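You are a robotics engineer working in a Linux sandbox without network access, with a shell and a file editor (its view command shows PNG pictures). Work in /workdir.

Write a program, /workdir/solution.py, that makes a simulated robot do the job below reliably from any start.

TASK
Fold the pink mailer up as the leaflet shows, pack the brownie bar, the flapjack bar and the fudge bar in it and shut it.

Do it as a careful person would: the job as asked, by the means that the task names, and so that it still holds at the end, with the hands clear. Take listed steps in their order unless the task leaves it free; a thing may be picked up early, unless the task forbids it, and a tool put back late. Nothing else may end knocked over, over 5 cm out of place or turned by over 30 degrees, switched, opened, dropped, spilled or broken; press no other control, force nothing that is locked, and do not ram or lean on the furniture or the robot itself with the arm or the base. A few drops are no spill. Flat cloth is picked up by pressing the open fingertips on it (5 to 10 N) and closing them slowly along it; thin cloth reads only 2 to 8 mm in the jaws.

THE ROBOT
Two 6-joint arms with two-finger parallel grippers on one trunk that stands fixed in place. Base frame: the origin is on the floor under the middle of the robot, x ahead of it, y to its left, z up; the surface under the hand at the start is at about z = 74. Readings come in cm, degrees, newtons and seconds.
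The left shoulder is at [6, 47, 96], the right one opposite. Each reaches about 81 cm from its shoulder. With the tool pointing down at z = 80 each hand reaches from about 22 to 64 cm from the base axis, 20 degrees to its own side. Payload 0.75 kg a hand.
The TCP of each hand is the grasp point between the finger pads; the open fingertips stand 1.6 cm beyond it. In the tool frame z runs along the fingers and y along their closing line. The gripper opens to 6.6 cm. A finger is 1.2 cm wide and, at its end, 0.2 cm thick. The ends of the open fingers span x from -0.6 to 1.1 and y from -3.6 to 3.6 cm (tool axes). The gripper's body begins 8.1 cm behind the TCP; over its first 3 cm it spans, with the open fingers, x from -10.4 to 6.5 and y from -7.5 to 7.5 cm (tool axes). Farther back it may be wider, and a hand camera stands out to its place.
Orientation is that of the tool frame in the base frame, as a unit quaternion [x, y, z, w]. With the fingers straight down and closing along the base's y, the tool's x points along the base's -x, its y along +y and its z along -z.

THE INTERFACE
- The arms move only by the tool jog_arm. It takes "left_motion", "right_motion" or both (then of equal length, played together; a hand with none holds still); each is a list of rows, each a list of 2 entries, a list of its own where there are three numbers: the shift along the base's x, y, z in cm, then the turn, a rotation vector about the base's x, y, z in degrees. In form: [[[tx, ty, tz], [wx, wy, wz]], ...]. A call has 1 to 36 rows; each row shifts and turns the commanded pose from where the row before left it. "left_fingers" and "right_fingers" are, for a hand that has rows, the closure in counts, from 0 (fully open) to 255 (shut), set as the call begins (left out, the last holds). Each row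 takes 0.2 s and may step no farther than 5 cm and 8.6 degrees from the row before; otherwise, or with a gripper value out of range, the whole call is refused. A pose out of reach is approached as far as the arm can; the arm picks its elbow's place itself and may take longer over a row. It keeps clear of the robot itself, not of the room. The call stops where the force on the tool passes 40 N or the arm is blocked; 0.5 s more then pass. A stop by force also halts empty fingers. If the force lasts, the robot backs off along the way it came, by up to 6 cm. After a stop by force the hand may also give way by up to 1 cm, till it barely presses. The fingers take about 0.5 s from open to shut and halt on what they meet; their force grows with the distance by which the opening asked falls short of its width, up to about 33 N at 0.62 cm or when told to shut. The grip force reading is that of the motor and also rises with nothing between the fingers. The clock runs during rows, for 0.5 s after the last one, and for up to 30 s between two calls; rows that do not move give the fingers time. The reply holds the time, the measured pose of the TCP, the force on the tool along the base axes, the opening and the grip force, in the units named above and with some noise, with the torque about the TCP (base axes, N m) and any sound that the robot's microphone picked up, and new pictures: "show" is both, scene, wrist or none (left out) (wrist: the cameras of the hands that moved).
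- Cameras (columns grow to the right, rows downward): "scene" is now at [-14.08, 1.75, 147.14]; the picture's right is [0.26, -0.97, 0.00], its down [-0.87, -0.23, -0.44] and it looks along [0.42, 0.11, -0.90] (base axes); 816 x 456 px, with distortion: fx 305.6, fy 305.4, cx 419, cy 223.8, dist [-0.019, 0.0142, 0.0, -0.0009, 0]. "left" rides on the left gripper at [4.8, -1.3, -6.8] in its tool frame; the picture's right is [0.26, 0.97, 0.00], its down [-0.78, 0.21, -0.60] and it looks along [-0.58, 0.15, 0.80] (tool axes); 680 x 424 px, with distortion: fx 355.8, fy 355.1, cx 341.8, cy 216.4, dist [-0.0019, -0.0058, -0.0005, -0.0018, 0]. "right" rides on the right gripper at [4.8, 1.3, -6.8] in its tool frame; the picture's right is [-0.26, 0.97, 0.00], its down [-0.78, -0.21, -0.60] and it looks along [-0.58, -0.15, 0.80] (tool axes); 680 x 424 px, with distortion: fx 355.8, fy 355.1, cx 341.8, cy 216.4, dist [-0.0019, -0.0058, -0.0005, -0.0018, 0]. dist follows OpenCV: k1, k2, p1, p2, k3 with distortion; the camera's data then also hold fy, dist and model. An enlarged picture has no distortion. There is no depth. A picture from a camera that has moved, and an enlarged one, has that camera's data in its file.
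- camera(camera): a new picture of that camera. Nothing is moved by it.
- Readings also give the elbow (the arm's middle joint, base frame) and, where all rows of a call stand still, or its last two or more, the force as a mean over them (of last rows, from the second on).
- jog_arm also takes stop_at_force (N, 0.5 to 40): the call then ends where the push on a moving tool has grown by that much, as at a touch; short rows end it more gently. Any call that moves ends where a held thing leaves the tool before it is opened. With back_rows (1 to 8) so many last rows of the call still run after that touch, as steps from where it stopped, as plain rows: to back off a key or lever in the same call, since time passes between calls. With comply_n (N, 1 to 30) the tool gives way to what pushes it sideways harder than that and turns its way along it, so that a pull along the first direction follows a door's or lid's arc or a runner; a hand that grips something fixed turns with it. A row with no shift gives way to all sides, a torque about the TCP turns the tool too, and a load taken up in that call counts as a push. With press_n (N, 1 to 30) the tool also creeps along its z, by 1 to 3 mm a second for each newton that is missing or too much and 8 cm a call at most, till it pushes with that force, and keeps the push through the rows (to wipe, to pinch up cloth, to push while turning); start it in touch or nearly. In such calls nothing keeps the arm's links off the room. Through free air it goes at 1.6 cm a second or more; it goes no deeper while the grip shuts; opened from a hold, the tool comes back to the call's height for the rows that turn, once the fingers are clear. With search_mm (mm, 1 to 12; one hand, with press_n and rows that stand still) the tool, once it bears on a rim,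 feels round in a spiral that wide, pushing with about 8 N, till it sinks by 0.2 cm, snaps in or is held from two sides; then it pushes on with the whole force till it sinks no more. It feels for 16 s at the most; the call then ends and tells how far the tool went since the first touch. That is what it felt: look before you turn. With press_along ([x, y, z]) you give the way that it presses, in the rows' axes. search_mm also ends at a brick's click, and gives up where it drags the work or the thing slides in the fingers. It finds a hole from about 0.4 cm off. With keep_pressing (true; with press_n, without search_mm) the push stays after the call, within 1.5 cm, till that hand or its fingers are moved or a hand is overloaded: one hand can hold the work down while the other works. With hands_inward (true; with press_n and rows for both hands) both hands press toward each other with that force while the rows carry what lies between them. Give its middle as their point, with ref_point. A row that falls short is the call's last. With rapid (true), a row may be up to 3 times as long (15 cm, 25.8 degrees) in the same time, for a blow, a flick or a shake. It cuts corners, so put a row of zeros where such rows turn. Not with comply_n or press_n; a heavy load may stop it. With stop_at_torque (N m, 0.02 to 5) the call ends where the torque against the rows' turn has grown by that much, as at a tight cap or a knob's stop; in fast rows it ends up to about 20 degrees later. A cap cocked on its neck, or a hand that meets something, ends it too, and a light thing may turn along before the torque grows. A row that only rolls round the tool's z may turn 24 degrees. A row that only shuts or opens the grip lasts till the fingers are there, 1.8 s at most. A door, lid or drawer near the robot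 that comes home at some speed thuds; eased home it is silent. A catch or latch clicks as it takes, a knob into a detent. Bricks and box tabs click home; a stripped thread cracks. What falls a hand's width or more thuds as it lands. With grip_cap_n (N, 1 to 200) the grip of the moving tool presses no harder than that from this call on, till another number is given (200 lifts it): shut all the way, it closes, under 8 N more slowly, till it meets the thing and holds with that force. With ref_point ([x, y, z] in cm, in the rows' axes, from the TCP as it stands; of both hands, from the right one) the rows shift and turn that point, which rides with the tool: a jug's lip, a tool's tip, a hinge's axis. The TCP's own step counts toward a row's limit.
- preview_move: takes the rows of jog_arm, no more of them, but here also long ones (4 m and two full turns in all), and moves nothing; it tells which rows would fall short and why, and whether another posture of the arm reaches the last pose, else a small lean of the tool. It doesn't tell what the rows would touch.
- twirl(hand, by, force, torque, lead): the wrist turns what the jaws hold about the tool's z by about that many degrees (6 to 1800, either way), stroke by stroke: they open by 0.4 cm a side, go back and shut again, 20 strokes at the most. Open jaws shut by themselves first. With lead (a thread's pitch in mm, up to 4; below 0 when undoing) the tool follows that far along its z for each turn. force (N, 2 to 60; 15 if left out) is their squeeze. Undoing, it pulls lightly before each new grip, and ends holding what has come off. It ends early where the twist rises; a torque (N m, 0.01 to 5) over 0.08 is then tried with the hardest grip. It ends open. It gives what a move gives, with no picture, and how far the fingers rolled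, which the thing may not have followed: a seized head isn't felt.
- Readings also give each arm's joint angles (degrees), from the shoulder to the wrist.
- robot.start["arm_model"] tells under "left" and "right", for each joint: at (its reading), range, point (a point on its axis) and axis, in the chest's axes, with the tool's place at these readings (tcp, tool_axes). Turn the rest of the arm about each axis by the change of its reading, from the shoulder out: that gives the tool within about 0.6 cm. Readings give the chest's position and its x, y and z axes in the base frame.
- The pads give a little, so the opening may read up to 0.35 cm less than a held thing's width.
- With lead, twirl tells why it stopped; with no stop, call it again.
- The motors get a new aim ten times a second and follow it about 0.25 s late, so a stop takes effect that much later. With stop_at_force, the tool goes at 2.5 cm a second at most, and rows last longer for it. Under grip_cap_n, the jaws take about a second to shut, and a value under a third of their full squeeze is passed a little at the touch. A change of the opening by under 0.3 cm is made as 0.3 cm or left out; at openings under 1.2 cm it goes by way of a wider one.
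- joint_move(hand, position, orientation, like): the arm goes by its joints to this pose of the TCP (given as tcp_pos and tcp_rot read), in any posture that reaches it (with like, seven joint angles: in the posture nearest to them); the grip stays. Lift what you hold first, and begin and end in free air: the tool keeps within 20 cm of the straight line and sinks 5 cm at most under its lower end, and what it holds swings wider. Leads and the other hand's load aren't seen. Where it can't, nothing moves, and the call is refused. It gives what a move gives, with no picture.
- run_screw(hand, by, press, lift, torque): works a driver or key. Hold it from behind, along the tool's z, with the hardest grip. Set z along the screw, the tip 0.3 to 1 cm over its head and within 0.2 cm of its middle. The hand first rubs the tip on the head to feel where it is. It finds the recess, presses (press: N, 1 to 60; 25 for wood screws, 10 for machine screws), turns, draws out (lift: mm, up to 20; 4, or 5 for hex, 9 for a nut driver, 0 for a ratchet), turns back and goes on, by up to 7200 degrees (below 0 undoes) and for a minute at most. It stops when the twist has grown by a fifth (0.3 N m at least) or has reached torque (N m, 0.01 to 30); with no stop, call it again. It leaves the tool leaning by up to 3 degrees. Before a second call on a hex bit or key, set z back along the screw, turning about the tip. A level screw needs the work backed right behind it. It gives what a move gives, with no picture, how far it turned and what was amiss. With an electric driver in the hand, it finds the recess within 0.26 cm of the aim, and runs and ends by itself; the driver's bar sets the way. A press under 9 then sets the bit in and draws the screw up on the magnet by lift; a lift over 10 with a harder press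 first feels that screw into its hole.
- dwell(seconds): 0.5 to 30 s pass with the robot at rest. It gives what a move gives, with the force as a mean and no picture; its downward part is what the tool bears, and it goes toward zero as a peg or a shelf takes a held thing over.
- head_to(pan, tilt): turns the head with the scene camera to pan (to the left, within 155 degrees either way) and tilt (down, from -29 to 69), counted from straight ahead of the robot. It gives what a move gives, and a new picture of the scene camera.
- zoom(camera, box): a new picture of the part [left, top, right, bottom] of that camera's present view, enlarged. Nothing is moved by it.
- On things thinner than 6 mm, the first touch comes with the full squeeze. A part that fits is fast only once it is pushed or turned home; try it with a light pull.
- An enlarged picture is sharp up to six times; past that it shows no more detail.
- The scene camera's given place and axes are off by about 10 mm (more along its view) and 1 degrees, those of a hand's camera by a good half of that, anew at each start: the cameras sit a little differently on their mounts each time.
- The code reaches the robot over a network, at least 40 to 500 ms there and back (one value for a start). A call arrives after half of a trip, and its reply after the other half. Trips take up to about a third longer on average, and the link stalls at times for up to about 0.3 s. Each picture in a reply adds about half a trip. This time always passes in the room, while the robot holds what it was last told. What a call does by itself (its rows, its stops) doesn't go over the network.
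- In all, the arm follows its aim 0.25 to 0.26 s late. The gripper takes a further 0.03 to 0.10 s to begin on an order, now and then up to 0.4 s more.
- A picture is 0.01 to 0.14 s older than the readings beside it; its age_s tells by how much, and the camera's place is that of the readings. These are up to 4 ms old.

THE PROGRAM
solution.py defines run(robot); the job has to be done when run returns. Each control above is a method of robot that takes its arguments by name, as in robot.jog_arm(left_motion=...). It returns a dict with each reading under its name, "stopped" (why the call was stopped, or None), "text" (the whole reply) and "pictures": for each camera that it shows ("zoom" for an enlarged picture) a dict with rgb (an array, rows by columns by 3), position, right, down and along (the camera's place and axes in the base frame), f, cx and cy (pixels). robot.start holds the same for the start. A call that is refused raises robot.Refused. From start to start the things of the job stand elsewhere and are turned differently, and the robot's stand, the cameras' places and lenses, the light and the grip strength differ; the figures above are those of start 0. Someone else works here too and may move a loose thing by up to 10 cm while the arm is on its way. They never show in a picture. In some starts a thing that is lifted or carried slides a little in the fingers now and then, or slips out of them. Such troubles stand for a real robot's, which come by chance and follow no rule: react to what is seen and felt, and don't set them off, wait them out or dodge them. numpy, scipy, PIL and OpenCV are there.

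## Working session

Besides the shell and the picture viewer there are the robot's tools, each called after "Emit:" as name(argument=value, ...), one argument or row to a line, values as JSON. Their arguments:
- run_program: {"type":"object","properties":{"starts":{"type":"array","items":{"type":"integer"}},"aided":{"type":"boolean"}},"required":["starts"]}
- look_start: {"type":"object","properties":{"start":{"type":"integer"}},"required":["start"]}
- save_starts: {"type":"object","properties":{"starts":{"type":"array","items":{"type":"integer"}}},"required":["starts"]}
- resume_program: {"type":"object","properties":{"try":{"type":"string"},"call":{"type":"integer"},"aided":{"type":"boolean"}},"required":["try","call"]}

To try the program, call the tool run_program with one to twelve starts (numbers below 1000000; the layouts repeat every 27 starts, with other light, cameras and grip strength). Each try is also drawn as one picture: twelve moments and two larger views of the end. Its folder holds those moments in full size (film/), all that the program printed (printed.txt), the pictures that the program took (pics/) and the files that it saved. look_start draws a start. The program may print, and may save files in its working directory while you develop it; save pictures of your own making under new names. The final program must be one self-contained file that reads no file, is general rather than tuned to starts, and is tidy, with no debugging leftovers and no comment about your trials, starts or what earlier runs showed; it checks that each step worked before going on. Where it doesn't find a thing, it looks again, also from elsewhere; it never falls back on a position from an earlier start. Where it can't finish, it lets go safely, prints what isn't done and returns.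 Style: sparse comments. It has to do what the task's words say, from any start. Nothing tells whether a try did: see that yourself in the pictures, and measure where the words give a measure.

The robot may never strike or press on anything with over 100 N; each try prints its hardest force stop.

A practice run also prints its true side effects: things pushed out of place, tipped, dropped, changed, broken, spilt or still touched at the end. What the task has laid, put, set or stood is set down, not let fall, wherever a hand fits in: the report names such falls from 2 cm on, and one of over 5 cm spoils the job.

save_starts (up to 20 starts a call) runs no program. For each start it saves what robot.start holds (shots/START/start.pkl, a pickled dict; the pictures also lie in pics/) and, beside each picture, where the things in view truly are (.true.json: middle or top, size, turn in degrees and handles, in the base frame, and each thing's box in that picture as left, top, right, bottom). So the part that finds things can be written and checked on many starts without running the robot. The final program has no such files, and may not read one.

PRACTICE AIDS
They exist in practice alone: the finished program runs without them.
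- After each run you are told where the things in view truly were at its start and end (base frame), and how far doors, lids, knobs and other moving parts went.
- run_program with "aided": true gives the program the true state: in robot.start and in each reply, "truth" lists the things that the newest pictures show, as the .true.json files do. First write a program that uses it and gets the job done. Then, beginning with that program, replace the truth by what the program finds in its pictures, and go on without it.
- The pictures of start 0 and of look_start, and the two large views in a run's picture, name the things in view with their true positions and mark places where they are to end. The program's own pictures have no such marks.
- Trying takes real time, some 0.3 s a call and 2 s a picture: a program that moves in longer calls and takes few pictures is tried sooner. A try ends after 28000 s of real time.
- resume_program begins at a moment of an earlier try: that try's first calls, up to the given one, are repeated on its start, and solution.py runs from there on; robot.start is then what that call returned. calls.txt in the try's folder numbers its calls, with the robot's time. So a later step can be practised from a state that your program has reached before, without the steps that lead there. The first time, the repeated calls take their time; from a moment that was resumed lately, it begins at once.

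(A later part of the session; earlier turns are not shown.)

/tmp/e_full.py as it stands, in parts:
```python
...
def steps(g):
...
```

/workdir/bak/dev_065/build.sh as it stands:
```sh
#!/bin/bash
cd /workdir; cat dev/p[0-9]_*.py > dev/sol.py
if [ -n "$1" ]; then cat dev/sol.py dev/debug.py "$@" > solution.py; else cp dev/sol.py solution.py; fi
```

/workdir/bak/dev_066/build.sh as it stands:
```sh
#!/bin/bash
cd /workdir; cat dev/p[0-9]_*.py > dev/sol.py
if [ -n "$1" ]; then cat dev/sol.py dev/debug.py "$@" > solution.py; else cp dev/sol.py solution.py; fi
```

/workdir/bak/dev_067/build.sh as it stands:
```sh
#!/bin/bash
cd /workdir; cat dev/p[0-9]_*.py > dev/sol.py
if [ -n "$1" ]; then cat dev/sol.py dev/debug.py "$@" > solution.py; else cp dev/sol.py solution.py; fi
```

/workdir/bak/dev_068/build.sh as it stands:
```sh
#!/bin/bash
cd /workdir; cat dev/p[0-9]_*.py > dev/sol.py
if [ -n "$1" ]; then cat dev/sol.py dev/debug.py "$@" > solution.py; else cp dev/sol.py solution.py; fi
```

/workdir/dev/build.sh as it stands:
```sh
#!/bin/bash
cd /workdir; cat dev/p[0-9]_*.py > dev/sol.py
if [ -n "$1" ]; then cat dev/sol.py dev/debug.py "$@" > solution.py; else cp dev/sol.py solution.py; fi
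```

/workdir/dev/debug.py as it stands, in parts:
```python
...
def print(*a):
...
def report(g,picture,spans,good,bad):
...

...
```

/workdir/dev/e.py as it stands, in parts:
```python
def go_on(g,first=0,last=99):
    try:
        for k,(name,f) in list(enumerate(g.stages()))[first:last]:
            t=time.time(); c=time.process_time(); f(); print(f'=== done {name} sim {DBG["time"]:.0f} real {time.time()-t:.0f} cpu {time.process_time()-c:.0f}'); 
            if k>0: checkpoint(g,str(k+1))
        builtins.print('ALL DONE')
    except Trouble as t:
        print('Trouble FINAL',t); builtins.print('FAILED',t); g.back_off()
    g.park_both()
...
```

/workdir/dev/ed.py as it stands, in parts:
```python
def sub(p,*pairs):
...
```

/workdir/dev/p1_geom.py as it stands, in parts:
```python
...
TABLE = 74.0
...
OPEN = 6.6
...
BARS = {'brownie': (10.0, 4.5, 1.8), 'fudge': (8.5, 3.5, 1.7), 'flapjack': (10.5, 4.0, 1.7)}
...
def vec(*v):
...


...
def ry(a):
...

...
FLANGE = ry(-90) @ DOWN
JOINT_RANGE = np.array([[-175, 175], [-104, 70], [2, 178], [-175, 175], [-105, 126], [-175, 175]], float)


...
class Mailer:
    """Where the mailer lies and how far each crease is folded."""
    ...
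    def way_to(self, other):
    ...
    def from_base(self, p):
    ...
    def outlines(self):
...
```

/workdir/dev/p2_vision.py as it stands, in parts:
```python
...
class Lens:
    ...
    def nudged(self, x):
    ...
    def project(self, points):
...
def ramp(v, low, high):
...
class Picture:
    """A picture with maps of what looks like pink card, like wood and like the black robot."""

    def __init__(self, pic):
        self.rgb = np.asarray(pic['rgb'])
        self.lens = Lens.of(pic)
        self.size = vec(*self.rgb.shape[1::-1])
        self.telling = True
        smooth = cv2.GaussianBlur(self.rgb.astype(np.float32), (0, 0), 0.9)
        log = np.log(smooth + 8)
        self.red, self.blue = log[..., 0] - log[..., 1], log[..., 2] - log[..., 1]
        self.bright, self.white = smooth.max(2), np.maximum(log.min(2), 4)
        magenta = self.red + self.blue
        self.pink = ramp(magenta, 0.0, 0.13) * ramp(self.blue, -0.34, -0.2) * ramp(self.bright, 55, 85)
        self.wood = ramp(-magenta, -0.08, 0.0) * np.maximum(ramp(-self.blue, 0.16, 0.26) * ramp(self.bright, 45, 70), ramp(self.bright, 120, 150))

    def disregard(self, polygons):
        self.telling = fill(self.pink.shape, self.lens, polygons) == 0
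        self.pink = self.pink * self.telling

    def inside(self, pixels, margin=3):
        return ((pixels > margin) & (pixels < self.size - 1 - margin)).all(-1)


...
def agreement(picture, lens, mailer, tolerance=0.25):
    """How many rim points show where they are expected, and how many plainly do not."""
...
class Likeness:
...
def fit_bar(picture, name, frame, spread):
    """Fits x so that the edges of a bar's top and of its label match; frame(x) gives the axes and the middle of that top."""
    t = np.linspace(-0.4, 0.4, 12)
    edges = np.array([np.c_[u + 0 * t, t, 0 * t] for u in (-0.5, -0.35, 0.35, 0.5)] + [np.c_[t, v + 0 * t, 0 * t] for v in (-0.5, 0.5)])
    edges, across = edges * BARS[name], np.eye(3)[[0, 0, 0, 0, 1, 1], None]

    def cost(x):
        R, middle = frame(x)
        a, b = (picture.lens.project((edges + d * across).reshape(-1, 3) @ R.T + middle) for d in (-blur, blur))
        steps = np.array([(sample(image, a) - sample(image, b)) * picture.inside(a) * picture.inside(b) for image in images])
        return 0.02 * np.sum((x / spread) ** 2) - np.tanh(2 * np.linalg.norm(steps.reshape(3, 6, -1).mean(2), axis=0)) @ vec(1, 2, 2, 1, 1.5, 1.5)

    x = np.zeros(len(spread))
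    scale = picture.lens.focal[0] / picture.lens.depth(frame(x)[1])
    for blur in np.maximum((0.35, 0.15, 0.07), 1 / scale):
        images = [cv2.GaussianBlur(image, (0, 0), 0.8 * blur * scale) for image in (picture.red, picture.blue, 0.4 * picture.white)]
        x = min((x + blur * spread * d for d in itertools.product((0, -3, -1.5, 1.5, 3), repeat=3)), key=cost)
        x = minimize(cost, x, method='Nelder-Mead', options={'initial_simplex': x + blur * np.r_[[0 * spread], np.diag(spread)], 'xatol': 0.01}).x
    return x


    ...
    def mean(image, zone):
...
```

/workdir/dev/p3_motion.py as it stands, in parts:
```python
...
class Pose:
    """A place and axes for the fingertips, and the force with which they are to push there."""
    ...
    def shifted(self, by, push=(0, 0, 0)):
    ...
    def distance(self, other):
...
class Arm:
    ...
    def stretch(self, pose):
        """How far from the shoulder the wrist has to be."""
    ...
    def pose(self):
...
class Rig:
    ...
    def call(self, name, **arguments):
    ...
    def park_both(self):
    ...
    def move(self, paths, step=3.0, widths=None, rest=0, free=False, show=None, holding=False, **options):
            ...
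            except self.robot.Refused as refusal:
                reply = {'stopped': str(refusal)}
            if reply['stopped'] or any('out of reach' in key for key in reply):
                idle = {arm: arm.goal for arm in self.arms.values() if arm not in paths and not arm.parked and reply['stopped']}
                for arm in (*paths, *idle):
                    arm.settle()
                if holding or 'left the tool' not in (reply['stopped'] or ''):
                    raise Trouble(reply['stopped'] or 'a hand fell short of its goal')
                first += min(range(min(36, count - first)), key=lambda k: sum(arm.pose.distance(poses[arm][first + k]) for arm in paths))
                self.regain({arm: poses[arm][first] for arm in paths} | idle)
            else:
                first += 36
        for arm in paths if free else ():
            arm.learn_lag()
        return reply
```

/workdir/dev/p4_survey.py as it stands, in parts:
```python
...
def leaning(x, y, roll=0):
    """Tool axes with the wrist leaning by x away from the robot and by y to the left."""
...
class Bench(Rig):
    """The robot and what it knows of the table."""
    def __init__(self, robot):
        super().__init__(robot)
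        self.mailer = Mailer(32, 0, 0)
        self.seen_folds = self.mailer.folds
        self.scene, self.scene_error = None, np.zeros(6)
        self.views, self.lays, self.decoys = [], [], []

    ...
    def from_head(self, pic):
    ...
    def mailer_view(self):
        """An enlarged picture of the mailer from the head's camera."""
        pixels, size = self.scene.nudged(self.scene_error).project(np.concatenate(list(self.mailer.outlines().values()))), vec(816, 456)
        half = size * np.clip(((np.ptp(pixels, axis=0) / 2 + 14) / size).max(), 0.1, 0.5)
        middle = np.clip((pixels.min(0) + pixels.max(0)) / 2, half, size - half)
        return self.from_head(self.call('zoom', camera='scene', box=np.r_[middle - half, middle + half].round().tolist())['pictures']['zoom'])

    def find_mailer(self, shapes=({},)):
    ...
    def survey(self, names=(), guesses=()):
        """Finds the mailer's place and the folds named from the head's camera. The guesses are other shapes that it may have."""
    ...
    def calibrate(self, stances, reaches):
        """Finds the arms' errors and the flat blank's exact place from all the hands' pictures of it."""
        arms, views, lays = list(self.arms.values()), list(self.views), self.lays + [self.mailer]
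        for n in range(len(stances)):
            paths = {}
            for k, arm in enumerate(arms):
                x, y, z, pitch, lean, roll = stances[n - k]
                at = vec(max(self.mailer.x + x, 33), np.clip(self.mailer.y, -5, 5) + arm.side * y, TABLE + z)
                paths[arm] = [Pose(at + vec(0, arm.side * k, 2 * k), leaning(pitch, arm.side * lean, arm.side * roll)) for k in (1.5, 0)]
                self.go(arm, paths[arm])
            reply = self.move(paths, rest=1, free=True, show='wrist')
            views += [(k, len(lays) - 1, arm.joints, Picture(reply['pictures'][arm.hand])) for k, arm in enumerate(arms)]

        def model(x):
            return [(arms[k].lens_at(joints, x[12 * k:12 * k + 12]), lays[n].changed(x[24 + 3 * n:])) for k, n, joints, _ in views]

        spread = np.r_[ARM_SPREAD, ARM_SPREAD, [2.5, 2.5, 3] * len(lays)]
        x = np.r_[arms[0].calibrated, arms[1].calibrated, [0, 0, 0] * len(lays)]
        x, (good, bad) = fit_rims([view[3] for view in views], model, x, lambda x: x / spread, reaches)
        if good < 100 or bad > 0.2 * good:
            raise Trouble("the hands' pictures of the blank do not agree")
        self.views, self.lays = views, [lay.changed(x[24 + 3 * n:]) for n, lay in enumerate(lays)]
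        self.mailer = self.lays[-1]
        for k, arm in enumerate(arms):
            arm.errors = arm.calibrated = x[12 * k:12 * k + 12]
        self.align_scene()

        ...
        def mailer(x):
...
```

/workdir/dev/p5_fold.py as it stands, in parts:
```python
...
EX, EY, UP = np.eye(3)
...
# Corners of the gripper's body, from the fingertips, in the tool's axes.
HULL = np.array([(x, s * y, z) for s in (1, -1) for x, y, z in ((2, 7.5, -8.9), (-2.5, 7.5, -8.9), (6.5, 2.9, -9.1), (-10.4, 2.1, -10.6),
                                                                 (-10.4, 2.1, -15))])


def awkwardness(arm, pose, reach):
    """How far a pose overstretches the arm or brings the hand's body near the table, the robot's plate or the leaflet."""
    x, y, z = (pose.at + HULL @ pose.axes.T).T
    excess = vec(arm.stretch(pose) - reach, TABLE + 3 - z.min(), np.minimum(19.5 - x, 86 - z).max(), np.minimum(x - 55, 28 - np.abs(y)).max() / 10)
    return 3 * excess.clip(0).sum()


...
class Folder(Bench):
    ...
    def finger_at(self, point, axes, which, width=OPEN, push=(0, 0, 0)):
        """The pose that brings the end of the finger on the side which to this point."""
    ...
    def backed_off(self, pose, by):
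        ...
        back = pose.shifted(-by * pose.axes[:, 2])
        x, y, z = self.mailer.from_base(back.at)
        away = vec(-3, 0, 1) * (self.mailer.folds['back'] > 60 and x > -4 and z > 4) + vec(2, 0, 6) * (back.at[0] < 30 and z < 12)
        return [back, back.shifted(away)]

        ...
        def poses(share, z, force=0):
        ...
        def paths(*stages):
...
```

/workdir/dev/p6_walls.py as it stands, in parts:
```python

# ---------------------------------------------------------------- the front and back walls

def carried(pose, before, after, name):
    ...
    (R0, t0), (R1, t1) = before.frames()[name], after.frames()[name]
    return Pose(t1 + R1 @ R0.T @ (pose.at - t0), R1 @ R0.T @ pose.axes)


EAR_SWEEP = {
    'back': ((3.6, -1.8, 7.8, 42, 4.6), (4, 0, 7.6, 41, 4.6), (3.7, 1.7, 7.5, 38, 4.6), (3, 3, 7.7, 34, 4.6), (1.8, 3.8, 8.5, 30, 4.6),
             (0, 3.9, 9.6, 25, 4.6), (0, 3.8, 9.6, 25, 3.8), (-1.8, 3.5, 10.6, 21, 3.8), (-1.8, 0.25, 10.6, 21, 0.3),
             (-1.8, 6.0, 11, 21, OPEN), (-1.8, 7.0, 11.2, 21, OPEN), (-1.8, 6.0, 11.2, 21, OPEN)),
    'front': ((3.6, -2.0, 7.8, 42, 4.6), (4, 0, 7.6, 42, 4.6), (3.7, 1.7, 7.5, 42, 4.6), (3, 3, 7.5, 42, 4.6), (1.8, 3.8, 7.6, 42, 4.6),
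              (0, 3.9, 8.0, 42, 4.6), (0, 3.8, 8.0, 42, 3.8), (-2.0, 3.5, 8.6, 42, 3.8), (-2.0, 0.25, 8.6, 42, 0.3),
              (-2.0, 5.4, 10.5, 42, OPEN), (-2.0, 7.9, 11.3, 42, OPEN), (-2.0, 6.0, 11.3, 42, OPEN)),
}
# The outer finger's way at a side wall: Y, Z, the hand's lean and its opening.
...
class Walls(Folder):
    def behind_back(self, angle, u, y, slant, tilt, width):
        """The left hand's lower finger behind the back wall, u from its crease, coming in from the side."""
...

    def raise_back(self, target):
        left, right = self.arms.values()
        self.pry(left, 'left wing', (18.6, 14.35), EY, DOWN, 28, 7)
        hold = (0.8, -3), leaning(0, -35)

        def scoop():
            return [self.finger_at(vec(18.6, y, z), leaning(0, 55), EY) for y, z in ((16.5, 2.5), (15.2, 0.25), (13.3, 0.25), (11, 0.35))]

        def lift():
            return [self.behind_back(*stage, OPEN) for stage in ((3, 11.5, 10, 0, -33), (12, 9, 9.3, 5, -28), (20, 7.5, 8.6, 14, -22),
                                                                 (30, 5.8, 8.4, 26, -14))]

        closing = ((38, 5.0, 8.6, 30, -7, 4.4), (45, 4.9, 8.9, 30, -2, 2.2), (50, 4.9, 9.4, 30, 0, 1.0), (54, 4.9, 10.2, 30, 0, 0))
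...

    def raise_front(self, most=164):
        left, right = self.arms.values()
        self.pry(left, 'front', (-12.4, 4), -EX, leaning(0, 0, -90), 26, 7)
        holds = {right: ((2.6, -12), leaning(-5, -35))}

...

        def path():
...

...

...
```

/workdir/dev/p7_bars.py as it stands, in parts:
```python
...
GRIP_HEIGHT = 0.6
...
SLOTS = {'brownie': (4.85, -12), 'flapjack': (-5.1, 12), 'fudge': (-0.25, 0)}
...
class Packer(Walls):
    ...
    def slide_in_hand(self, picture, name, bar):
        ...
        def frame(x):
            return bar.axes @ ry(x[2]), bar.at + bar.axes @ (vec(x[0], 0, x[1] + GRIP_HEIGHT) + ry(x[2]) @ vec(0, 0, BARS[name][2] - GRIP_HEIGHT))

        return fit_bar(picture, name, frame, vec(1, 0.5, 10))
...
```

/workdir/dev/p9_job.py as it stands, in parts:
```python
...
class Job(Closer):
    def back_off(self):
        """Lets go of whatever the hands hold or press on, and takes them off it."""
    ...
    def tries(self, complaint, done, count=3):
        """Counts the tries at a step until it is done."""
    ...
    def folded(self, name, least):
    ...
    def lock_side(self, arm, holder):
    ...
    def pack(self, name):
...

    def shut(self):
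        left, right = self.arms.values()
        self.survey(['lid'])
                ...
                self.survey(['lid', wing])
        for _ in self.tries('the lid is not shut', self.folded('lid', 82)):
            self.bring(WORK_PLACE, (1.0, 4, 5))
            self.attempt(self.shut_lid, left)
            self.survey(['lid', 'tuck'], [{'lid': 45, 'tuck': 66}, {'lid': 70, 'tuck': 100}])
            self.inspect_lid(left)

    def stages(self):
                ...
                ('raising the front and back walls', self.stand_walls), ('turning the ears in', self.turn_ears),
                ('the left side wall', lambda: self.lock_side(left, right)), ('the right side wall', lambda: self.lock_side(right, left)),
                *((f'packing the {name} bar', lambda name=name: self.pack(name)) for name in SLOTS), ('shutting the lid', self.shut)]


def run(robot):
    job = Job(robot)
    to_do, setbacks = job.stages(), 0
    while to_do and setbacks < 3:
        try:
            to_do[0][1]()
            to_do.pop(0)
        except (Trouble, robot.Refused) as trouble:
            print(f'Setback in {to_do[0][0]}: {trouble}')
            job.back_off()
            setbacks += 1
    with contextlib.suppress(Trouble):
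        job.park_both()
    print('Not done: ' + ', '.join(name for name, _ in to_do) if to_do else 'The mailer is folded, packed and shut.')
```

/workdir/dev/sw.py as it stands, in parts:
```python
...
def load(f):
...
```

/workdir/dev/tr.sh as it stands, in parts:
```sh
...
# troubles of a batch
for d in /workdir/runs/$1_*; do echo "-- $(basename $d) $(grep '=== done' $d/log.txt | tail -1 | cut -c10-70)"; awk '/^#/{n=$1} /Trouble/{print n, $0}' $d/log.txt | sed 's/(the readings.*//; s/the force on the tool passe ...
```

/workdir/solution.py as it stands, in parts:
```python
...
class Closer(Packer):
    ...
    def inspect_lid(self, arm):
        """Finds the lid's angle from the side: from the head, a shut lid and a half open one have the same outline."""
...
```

```bash
cd /workdir; cat > /tmp/a.py <<'E'
from ed import sub
import re
sub('p1_geom.py',"JOINT_RANGE = np.array([[-175, 175], [-104, 70], [2, 178], [-175, 175], [-105, 126], [-175, 175]], float)\n","")
sub('p2_vision.py',"""        self.wood = ramp(-magenta, -0.08, 0.0) * np.maximum(ramp(-self.blue, 0.16, 0.26) * ramp(self.bright, 45, 70), ramp(self.bright, 120, 150))
""","""        brown = ramp(-self.blue, 0.16, 0.26) * ramp(self.bright, 45, 70)
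        self.wood = ramp(-magenta, -0.08, 0.0) * np.maximum(brown, ramp(self.bright, 120, 150))
""",
'"""A picture with maps of what looks like pink card, like wood and like the black robot."""','"""A picture with maps of what looks like pink card and what like the wood or paper around it."""',
'''"""Fits x so that the edges of a bar's top and of its label match; frame(x) gives the axes and the middle of that top."""''',
'''"""Fits x so that the edges of a bar's top and label match; frame(x) gives the axes and the middle of that top."""''',
"""    edges = np.array([np.c_[u + 0 * t, t, 0 * t] for u in (-0.5, -0.35, 0.35, 0.5)] + [np.c_[t, v + 0 * t, 0 * t] for v in (-0.5, 0.5)])
    edges, across = edges * BARS[name], np.eye(3)[[0, 0, 0, 0, 1, 1], None]
""","""    edges = [np.c_[u + 0 * t, t, 0 * t] for u in (-0.5, -0.35, 0.35, 0.5)] + [np.c_[t, v + 0 * t, 0 * t] for v in (-0.5, 0.5)]
    edges, across = np.array(edges) * BARS[name], np.eye(3)[[0, 0, 0, 0, 1, 1], None]
""",
"""        return 0.02 * np.sum((x / spread) ** 2) - np.tanh(2 * np.linalg.norm(steps.reshape(3, 6, -1).mean(2), axis=0)) @ vec(1, 2, 2, 1, 1.5, 1.5)
""","""        contrasts = np.tanh(2 * np.linalg.norm(steps.reshape(3, 6, -1).mean(2), axis=0))
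        return 0.02 * np.sum((x / spread) ** 2) - contrasts @ vec(1, 2, 2, 1, 1.5, 1.5)
""",
"""        x = minimize(cost, x, method='Nelder-Mead', options={'initial_simplex': x + blur * np.r_[[0 * spread], np.diag(spread)], 'xatol': 0.01}).x
""","""        simplex = x + blur * np.r_[[0 * spread], np.diag(spread)]
        x = minimize(cost, x, method='Nelder-Mead', options={'initial_simplex': simplex, 'xatol': 0.01}).x
""")
sub('p3_motion.py',"""                first += min(range(min(36, count - first)), key=lambda k: sum(arm.pose.distance(poses[arm][first + k]) for arm in paths))
""","""                sent = range(first, min(first + 36, count))
                first = min(sent, key=lambda k: sum(arm.pose.distance(poses[arm][k]) for arm in paths))
""")
sub('p4_survey.py',"""        pixels, size = self.scene.nudged(self.scene_error).project(np.concatenate(list(self.mailer.outlines().values()))), vec(816, 456)
""","""        pixels = self.scene.nudged(self.scene_error).project(np.concatenate(list(self.mailer.outlines().values())))
        size = vec(*np.shape(self.robot.start['pictures']['scene']['rgb'])[1::-1])
""",
"""        return self.from_head(self.call('zoom', camera='scene', box=np.r_[middle - half, middle + half].round().tolist())['pictures']['zoom'])
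""","""        box = np.r_[middle - half, middle + half].round().tolist()
        return self.from_head(self.call('zoom', camera='scene', box=box)['pictures']['zoom'])
""",
"""                paths[arm] = [Pose(at + vec(0, arm.side * k, 2 * k), leaning(pitch, arm.side * lean, arm.side * roll)) for k in (1.5, 0)]
""","""                stance = Pose(at, leaning(pitch, arm.side * lean, arm.side * roll))
                paths[arm] = [stance.shifted(vec(0, 1.5 * arm.side, 3)), stance]
""",
"        self.mailer = Mailer(32, 0, 0)\n","        self.mailer = Mailer(32, 0, 0)  # Only sets the perspective for the first search.\n")
sub('p5_fold.py',"""HULL = np.array([(x, s * y, z) for s in (1, -1) for x, y, z in ((2, 7.5, -8.9), (-2.5, 7.5, -8.9), (6.5, 2.9, -9.1), (-10.4, 2.1, -10.6),
                                                                 (-10.4, 2.1, -15))])
""","""HULL = np.array([(x, s * y, z) for s in (1, -1)
                 for x, y, z in ((2, 7.5, -8.9), (-2.5, 7.5, -8.9), (6.5, 2.9, -9.1), (-10.4, 2.1, -10.6), (-10.4, 2.1, -15))])
""",
"""    excess = vec(arm.stretch(pose) - reach, TABLE + 3 - z.min(), np.minimum(19.5 - x, 86 - z).max(), np.minimum(x - 55, 28 - np.abs(y)).max() / 10)
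    return 3 * excess.clip(0).sum()
""","""    plate, leaflet = np.minimum(19.5 - x, 86 - z).max(), np.minimum(x - 55, 28 - np.abs(y)).max()
    return 3 * vec(arm.stretch(pose) - reach, TABLE + 3 - z.min(), plate, leaflet / 10).clip(0).sum()
""",
"        x, y, z = self.mailer.from_base(back.at)","        x, _, z = self.mailer.from_base(back.at)")
sub('p6_walls.py',"""    'front': ((3.6, -2.0, 7.8, 42, 4.6), (4, 0, 7.6, 42, 4.6), (3.7, 1.7, 7.5, 42, 4.6), (3, 3, 7.5, 42, 4.6), (1.8, 3.8, 7.6, 42, 4.6),
              (0, 3.9, 8.0, 42, 4.6), (0, 3.8, 8.0, 42, 3.8), (-2.0, 3.5, 8.6, 42, 3.8), (-2.0, 0.25, 8.6, 42, 0.3),
              (-2.0, 5.4, 10.5, 42, OPEN), (-2.0, 7.9, 11.3, 42, OPEN), (-2.0, 6.0, 11.3, 42, OPEN)),
""","""    'front': ((3.6, -2.0, 7.8, 42, 4.6), (4, 0, 7.6, 42, 4.6), (3.7, 1.7, 7.5, 42, 4.6), (3, 3, 7.5, 42, 4.6),
              (1.8, 3.8, 7.6, 42, 4.6), (0, 3.9, 8.0, 42, 4.6), (0, 3.8, 8.0, 42, 3.8), (-2.0, 3.5, 8.6, 42, 3.8),
              (-2.0, 0.25, 8.6, 42, 0.3), (-2.0, 5.4, 10.5, 42, OPEN), (-2.0, 7.9, 11.3, 42, OPEN), (-2.0, 6.0, 11.3, 42, OPEN)),
""",
"""    'back': ((3.6, -1.8, 7.8, 42, 4.6), (4, 0, 7.6, 41, 4.6), (3.7, 1.7, 7.5, 38, 4.6), (3, 3, 7.7, 34, 4.6), (1.8, 3.8, 8.5, 30, 4.6),
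             (0, 3.9, 9.6, 25, 4.6), (0, 3.8, 9.6, 25, 3.8), (-1.8, 3.5, 10.6, 21, 3.8), (-1.8, 0.25, 10.6, 21, 0.3),
             (-1.8, 6.0, 11, 21, OPEN), (-1.8, 7.0, 11.2, 21, OPEN), (-1.8, 6.0, 11.2, 21, OPEN)),
""","""    'back': ((3.6, -1.8, 7.8, 42, 4.6), (4, 0, 7.6, 41, 4.6), (3.7, 1.7, 7.5, 38, 4.6), (3, 3, 7.7, 34, 4.6),
             (1.8, 3.8, 8.5, 30, 4.6), (0, 3.9, 9.6, 25, 4.6), (0, 3.8, 9.6, 25, 3.8), (-1.8, 3.5, 10.6, 21, 3.8),
             (-1.8, 0.25, 10.6, 21, 0.3), (-1.8, 6.0, 11, 21, OPEN), (-1.8, 7.0, 11.2, 21, OPEN), (-1.8, 6.0, 11.2, 21, OPEN)),
""",
"""            return [self.finger_at(vec(18.6, y, z), leaning(0, 55), EY) for y, z in ((16.5, 2.5), (15.2, 0.25), (13.3, 0.25), (11, 0.35))]
""","""            way = (16.5, 2.5), (15.2, 0.25), (13.3, 0.25), (11, 0.35)
            return [self.finger_at(vec(18.6, y, z), leaning(0, 55), EY) for y, z in way]
""",
"""            return [self.behind_back(*stage, OPEN) for stage in ((3, 11.5, 10, 0, -33), (12, 9, 9.3, 5, -28), (20, 7.5, 8.6, 14, -22),
                                                                 (30, 5.8, 8.4, 26, -14))]
""","""            way = (3, 11.5, 10, 0, -33), (12, 9, 9.3, 5, -28), (20, 7.5, 8.6, 14, -22), (30, 5.8, 8.4, 26, -14)
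            return [self.behind_back(*stage, OPEN) for stage in way]
""",
"# ---------------------------------------------------------------- the front and back walls","# ---------------------------------------------------------------- the walls",
"""(R1 @ R0.T @ pose.axes)""" if False else "R1 @ R0.T @ pose.axes)\n\n\nEAR_SWEEP","R1 @ R0.T @ pose.axes)\n\n\nEAR_SWEEP",
"""    def raise_back(self, target):
""",'''    def raise_back(self, target):
        """Scoops the lid up by its wing, pinches the back wall's ear and bends the wall far over while sliding the mailer away."""
''',
"""    def raise_front(self, most=164):
""",'''    def raise_front(self, most=164):
        """Pushes the front wall nearly flat onto the floor and holds it there, so that it springs back to upright."""
''')
sub('p7_bars.py',"""            return bar.axes @ ry(x[2]), bar.at + bar.axes @ (vec(x[0], 0, x[1] + GRIP_HEIGHT) + ry(x[2]) @ vec(0, 0, BARS[name][2] - GRIP_HEIGHT))
""","""            top = vec(x[0], 0, x[1] + GRIP_HEIGHT) + ry(x[2]) @ vec(0, 0, BARS[name][2] - GRIP_HEIGHT)
            return bar.axes @ ry(x[2]), bar.at + bar.axes @ top
""")
sub('p9_job.py',"""            self.survey(['lid', 'tuck'], [{'lid': 45, 'tuck': 66}, {'lid': 70, 'tuck': 100}])
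            self.inspect_lid(left)
""","""            self.survey(['lid', 'tuck'], [{'lid': 45, 'tuck': 66}, {'lid': 70, 'tuck': 100}])
""",
"self.tries('the lid is not shut', self.folded('lid', 82))","self.tries('the lid is not shut', self.lid_is_shut)",
"""    def shut(self):
""","""    def lid_is_shut(self):
        if self.mailer.folds['lid'] > 20:
            self.inspect_lid(self.arms['left'])
        return self.mailer.folds['lid'] >= 82

    def shut(self):
""",
"""                ('the left side wall', lambda: self.lock_side(left, right)), ('the right side wall', lambda: self.lock_side(right, left)),
                *((f'packing the {name} bar', lambda name=name: self.pack(name)) for name in SLOTS), ('shutting the lid', self.shut)]
""","""                ('locking the left side wall', lambda: self.lock_side(left, right)),
                ('locking the right side wall', lambda: self.lock_side(right, left)),
                *((f'packing the {name} bar', lambda name=name: self.pack(name)) for name in SLOTS),
                ('shutting the lid', self.shut)]

    def carry_out(self, stage):
        \"\"\"Runs a stage. After a setback it takes a new look and goes on once more from where things stand.\"\"\"
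        try:
            stage()
        except (Trouble, self.robot.Refused) as trouble:
            print(f'Starting the stage anew: {trouble}')
            self.back_off()
            if self.views:
                self.survey()
            stage()
""",
"""    to_do, setbacks = job.stages(), 0
    while to_do and setbacks < 3:
        try:
            to_do[0][1]()
            to_do.pop(0)
        except (Trouble, robot.Refused) as trouble:
            print(f'Setback in {to_do[0][0]}: {trouble}')
            job.back_off()
            setbacks += 1
    with contextlib.suppress(Trouble):
        job.park_both()
    print('Not done: ' + ', '.join(name for name, _ in to_do) if to_do else 'The mailer is folded, packed and shut.')""",
"""    to_do = job.stages()
    try:
        while to_do:
            job.carry_out(to_do[0][1])
            to_do.pop(0)
        print('The mailer is folded, packed and shut.')
    except (Trouble, robot.Refused) as trouble:
        job.back_off()
        print(f'Stopped: {trouble}. Not done: {", ".join(name for name, _ in to_do)}.')
    with contextlib.suppress(Trouble):
        job.park_both()""")
E
dev/py /tmp/a.py
cat >> dev/debug.py <<'E'

# ---- logging wrappers (the parts themselves are clean)
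_survey=Bench.survey
def _dbg_survey(self,names=(),guesses=()):
    pics=[]; mv=self.mailer_view; self.mailer_view=lambda:(pics.append(mv()),pics[-1])[1]
    try: _survey(self,names,guesses)
    finally:
        del self.mailer_view
        if pics: report(self,pics[-1],names,*agreement(pics[-1],pics[-1].lens,self.mailer))
Bench.survey=_dbg_survey
_look=Bench.look
def _dbg_look(self,reply,moved=0.3,folds=()):
    m=self.mailer; _look(self,reply,moved,folds); print('   look',m.way_to(self.mailer),{k:round(float(self.mailer.folds[k]),1) for k in folds})
Bench.look=_dbg_look
E
sed -i 's/c=time.process_time(); f();/c=time.process_time(); g.carry_out(f);/' dev/debug.py
sed -i 's/\/Trouble\/{/\/Trouble|Backing|anew\/{/' dev/tr.sh
dev/dry.sh "$(cat dev/d.py)
dry_job(26); dry_job(4)" 2>&1 | grep -v "rail/other\|SINGULAR" | cut -c1-170 | tail -40; dev/build.sh;  awk 'length>135{print FILENAME": "FNR": "length}' solution.py
```

```text
== 2
26    near r rows let_go<raise_back<attempt B54 d405/r.wing=0.1
26    near l rows raise_back<attempt<stand_walls B54 rail/l.wing=0.0 d405/l.wing=0.0 body/l.wing=0.2 rail/lid=0.3 rail/tuck=0.3
== 3
26    near r rows hem<turn_ear<attempt B90 d405/r.wing=0.5
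26    near r rows withdraw<hem<turn_ear B90 d405/r.wing=0.5
== 4
== 5
== 6
== 7
== 8
== 9
26    near l rows shut_lid<attempt<shut B90 rail/tuck=0.0
== 10
ALL DONE
== 2
4    near r rows let_go<raise_back<attempt B54 d405/r.wing=0.1
4    near l rows raise_back<attempt<stand_walls B54 rail/l.wing=0.0 d405/l.wing=0.0 body/l.wing=0.2 rail/lid=0.3 rail/tuck=0.3
== 3
4    near r rows hem<turn_ear<attempt B90 d405/r.wing=0.5
4    near r rows withdraw<hem<turn_ear B90 d405/r.wing=0.5
== 4
== 5
== 6
== 7
== 8
== 9
4    near l rows shut_lid<attempt<shut B90 rail/tuck=0.0
== 10
ALL DONE
```

```bash
cd /workdir; python3 -c "
import pickle;s=pickle.load(open('shots/3/start.pkl','rb'));print(s['pictures']['scene']['rgb'].shape)
import solution"; grep -c "truth\|open(" solution.py; cp -r dev bak/dev_069; cp solution.py bak/solution_069.py
```

```text
(456, 816, 3)
0
```

Emit:
run_program(
  starts=[82,84,87,88,90,95,96,98,99,101,103,106],
)

```text
start 82: the program ran to its end; ended at 1250 s after 516 calls; force stops 0; side effects: none; picture: runs/069_start82/film.png
truly, at the start (base frame, cm): pink mailer middle [34.3, -11.7, 74.1], turned -112.0 degrees; brownie bar middle [39.5, 32.1, 74.9], turned 153.0 degrees; pink mailer inside top [34.7, -11.8, 74.2], turned -112.0 degrees; flapjack bar middle [47.2, -37.2, 75.0], turned -130.0 degrees; fudge bar middle [58.1, -20.1, 75.0], turned -29.0 degrees; pink mailer right lid wing middle [47.3, -29.1, 74.1], turned to -0.0 degrees (shut 90.0, open 0.0); pink mailer right back ear middle [38.2, -26.3, 74.1], turned to 0.0 degrees (shut 90.0, open 0.0); pink mailer left front ear middle [30.4, 3.0, 74.1], turned to -0.0 degrees (shut 90.0, open 0.0); pink mailer left wall top middle [40.4, 3.3, 74.1], turned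 to 0.0 degrees (shut 90.0, open 0.0); pink mailer left inner wall middle [41.7, 6.5, 74.1], turned to 0.0 degrees (shut 90.0, open 0.0); pink mailer lid middle [51.4, -18.7, 74.1], turned to -0.0 degrees (shut 90.0, open 0.0); pink mailer left outer wall middle [39.1, 0.2, 74.1], turned to 0.0 degrees (shut 90.0, open 0.0); pink mailer tuck flap middle [59.6, -22.1, 74.1], turned to -0.0 degrees (shut 90.0, open 0.0); pink mailer back wall middle [42.9, -15.2, 74.1], turned to -0.0 degrees (shut 90.0, open 0.0); pink mailer right wall top middle [28.1, -26.7, 74.1], turned to 0.0 degrees (shut 90.0, open 0.0); pink mailer right outer wall middle [29.4, -23.5, 74.1], turned to 0.0 degrees (shut 90.0, open 0.0)
truly, at the end (base frame, cm): pink mailer middle [40.9, 0.6, 74.1], turned -88.0 degrees; pink mailer left wall top middle [40.6, 10.0, 80.5], turned to 87.0 degrees (shut 90.0, open 0.0); pink mailer left front ear middle [37.2, 9.9, 77.2], turned to 89.6 degrees (shut 90.0, open 0.0); pink mailer left outer wall middle [40.6, 10.2, 77.3], turned to 89.6 degrees (shut 90.0, open 0.0); pink mailer left inner wall middle [40.6, 9.8, 77.4], turned to 93.3 degrees (shut 90.0, open 0.0); pink mailer left lid wing middle [40.5, 8.9, 78.0], turned to 101.8 degrees (shut 90.0, open 0.0); pink mailer lid middle [40.9, 0.6, 80.4], turned to 90.3 degrees (shut 90.0, open 0.0); pink mailer right wall top middle [41.3, -8.7, 80.5], turned to 87.6 degrees (shut 90.0, open 0.0); pink mailer tuck flap middle [35.0, 0.4, 77.3], turned to 89.4 degrees (shut 90.0, open 0.0); pink mailer front wall middle [34.8, 0.4, 77.3], turned to 89.3 degrees (shut 90.0, open 0.0)
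truly, parts that move: pink mailer right lid wing turns from 90 (shut) to 0 (open) degrees: -0 at the start, -0 to 172 on the way, 97.4 at the end; pink mailer right back ear turns from 90 (shut) to 0 (open) degrees: 0 at the start, -12.5 to 172 on the way, 89.5 at the end; pink mailer left front ear turns from 90 (shut) to 0 (open) degrees: -0 at the start, -27.5 to 172 on the way, 89.6 at the end; pink mailer left wall top turns from 90 (shut) to 0 (open) degrees: 0 at the start, -0.4 to 98.6 on the way, 87 at the end; pink mailer left inner wall turns from 90 (shut) to 0 (open) degrees: 0 at the start, 0 to 106.9 on the way, 93.3 at the end; pink mailer lid turns from 90 (shut) to 0 (open) degrees: -0 at the start, -1 to 90.3 on the way, 90.3 at the end; pink mailer left outer wall turns from 90 (shut) to 0 (open) degrees: 0 at the start, -1.6 to 90.5 on the way, 89.6 at the end; pink mailer tuck flap turns from 90 (shut) to 0 (open) degrees: -0 at the start, -0.7 to 126.3 on the way, 89.4 at the end
The mailer is folded, packed and shut.

start 84: the program ran to its end; ended at 1175 s after 526 calls; force stops 0; side effects: none; picture: runs/069_start84/film.png
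truly, at the start (base frame, cm): pink mailer middle [36.8, 16.3, 74.1], turned -56.0 degrees; brownie bar middle [31.9, 46.1, 74.9], turned 117.0 degrees; pink mailer inside top [37.1, 16.5, 74.2], turned -56.0 degrees; flapjack bar middle [50.1, -15.9, 74.8], turned 162.0 degrees; fudge bar middle [43.4, -27.1, 74.8], turned -95.0 degrees; pink mailer left back ear middle [37.6, 31.4, 74.1], turned to 0.0 degrees (shut 90.0, open 0.0); pink mailer back wall middle [44.5, 21.5, 74.1], turned to -0.0 degrees (shut 90.0, open 0.0); pink mailer left lid wing middle [46.0, 36.0, 74.1], turned to 0.0 degrees (shut 90.0, open 0.0); pink mailer lid middle [52.1, 26.7, 74.1], turned to -0.0 degrees (shut 90.0, open 0.0); pink mailer left outer wall middle [29.6, 26.9, 74.1], turned to 0.0 degrees (shut 90.0, open 0.0); pink mailer left wall top middle [27.7, 29.8, 74.1], turned to 0.0 degrees (shut 90.0, open 0.0); pink mailer tuck flap middle [59.4, 31.6, 74.1], turned to -0.0 degrees (shut 90.0, open 0.0); pink mailer right front ear middle [36.0, 1.2, 74.1], turned to -0.0 degrees (shut 90.0, open 0.0); pink mailer left inner wall middle [25.8, 32.6, 74.1], turned to 0.0 degrees (shut 90.0, open 0.0); pink mailer right back ear middle [51.1, 11.4, 74.1], turned to 0.0 degrees (shut 90.0, open 0.0); pink mailer right lid wing middle [58.5, 17.5, 74.1], turned to 0.0 degrees (shut 90.0, open 0.0)
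truly, at the end (base frame, cm): pink mailer middle [41.4, 0.9, 74.1], turned -88.0 degrees; pink mailer left wall top middle [41.2, 10.3, 80.5], turned to 88.7 degrees (shut 90.0, open 0.0); pink mailer left front ear middle [37.8, 10.2, 77.2], turned to 89.5 degrees (shut 90.0, open 0.0); pink mailer left outer wall middle [41.2, 10.5, 77.3], turned to 89.6 degrees (shut 90.0, open 0.0); pink mailer left lid wing middle [41.1, 9.4, 78.0], turned to 96.5 degrees (shut 90.0, open 0.0); pink mailer left inner wall middle [41.2, 10.0, 77.4], turned to 91.6 degrees (shut 90.0, open 0.0); pink mailer lid middle [41.4, 0.9, 80.4], turned to 89.9 degrees (shut 90.0, open 0.0); pink mailer right wall top middle [41.7, -8.5, 80.5], turned to 88.7 degrees (shut 90.0, open 0.0); pink mailer tuck flap middle [35.5, 0.7, 77.4], turned to 89.7 degrees (shut 90.0, open 0.0); pink mailer front wall middle [35.3, 0.7, 77.3], turned to 89.3 degrees (shut 90.0, open 0.0)
truly, parts that move: pink mailer left back ear turns from 90 (shut) to 0 (open) degrees: 0 at the start, -29.3 to 172 on the way, 89.5 at the end; pink mailer back wall turns from 90 (shut) to 0 (open) degrees: -0 at the start, -0 to 146.1 on the way, 91.1 at the end; pink mailer left lid wing turns from 90 (shut) to 0 (open) degrees: 0 at the start, -11.8 to 172 on the way, 96.5 at the end; pink mailer lid turns from 90 (shut) to 0 (open) degrees: -0 at the start, -2 to 89.9 on the way, 89.9 at the end; pink mailer left outer wall turns from 90 (shut) to 0 (open) degrees: 0 at the start, -1 to 90.4 on the way, 89.6 at the end; pink mailer left wall top turns from 90 (shut) to 0 (open) degrees: 0 at the start, -0.6 to 103.3 on the way, 88.7 at the end; pink mailer tuck flap turns from 90 (shut) to 0 (open) degrees: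 -0 at the start, -0 to 126.6 on the way, 89.7 at the end; pink mailer right front ear turns from 90 (shut) to 0 (open) degrees: -0 at the start, -28.4 to 172 on the way, 89.6 at the end
The mailer is folded, packed and shut.

start 87: the program ran to its end; ended at 1164 s after 496 calls; force stops 0; side effects: none; picture: runs/069_start87/film.png
truly, at the start (base frame, cm): pink mailer middle [31.2, -0.8, 74.1], turned -86.0 degrees; brownie bar middle [56.0, 23.0, 74.9], turned -68.0 degrees; pink mailer inside top [31.6, -0.8, 74.2], turned -86.0 degrees; flapjack bar middle [53.2, -33.4, 74.8], turned 135.0 degrees; fudge bar middle [59.8, -19.0, 74.8], turned -169.0 degrees; pink mailer left outer wall middle [30.3, 11.9, 74.1], turned to 0.0 degrees (shut 90.0, open 0.0); pink mailer left wall top middle [30.1, 15.4, 74.1], turned to 0.0 degrees (shut 90.0, open 0.0); pink mailer left back ear middle [39.5, 11.8, 74.1], turned to 0.0 degrees (shut 90.0, open 0.0); pink mailer left inner wall middle [29.9, 18.7, 74.1], turned to 0.0 degrees (shut 90.0, open 0.0); pink mailer right inner wall middle [32.5, -20.4, 74.1], turned to 0.0 degrees (shut 90.0, open 0.0); pink mailer left front ear middle [21.3, 10.6, 74.1], turned to -0.0 degrees (shut 90.0, open 0.0); pink mailer right wall top middle [32.3, -17.0, 74.1], turned to 0.0 degrees (shut 90.0, open 0.0); pink mailer right back ear middle [41.1, -12.3, 74.1], turned to 0.0 degrees (shut 90.0, open 0.0); pink mailer back wall middle [40.5, -0.2, 74.1], turned to -0.0 degrees (shut 90.0, open 0.0); pink mailer right outer wall middle [32.1, -13.6, 74.1], turned to 0.0 degrees (shut 90.0, open 0.0); pink mailer left lid wing middle [49.1, 11.6, 74.1], turned to 0.0 degrees (shut 90.0, open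 0.0)
truly, at the end (base frame, cm): pink mailer middle [40.3, 1.4, 74.1], turned -88.0 degrees; pink mailer left wall top middle [40.0, 10.7, 80.5], turned to 87.4 degrees (shut 90.0, open 0.0); pink mailer left front ear middle [36.6, 10.6, 77.2], turned to 89.6 degrees (shut 90.0, open 0.0); pink mailer left outer wall middle [40.0, 11.0, 77.3], turned to 89.6 degrees (shut 90.0, open 0.0); pink mailer left lid wing middle [40.0, 9.8, 78.0], turned to 96.8 degrees (shut 90.0, open 0.0); pink mailer left inner wall middle [40.1, 10.5, 77.4], turned to 92.8 degrees (shut 90.0, open 0.0); pink mailer lid middle [40.3, 1.4, 80.4], turned to 90.1 degrees (shut 90.0, open 0.0); pink mailer right wall top middle [40.6, -8.0, 80.5], turned to 87.9 degrees (shut 90.0, open 0.0); pink mailer tuck flap middle [34.4, 1.2, 77.4], turned to 89.5 degrees (shut 90.0, open 0.0); pink mailer front wall middle [34.2, 1.2, 77.3], turned to 89.3 degrees (shut 90.0, open 0.0)
truly, parts that move: pink mailer left outer wall turns from 90 (shut) to 0 (open) degrees: 0 at the start, -0.9 to 90.4 on the way, 89.6 at the end; pink mailer left wall top turns from 90 (shut) to 0 (open) degrees: 0 at the start, -0.4 to 103.3 on the way, 87.4 at the end; pink mailer left back ear turns from 90 (shut) to 0 (open) degrees: 0 at the start, -26.9 to 172 on the way, 89.5 at the end; pink mailer left inner wall turns from 90 (shut) to 0 (open) degrees: 0 at the start, 0 to 107 on the way, 92.8 at the end; pink mailer right inner wall turns from 90 (shut) to 0 (open) degrees: 0 at the start, -0.1 to 107 on the way, 92.3 at the end; pink mailer left front ear turns from 90 (shut) to 0 (open) degrees: -0 at the start, -32.7 to 172 on the way, 89.6 at the end; pink mailer right wall top turns from 90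 (shut) to 0 (open) degrees: 0 at the start, -0.3 to 103.6 on the way, 87.9 at the end; pink mailer right back ear turns from 90 (shut) to 0 (open) degrees: 0 at the start, -20.7 to 172 on the way, 89.5 at the end
The mailer is folded, packed and shut.

start 88: the program ran to its end; ended at 1222 s after 523 calls; force stops 0; side effects: none; picture: runs/069_start88/film.png
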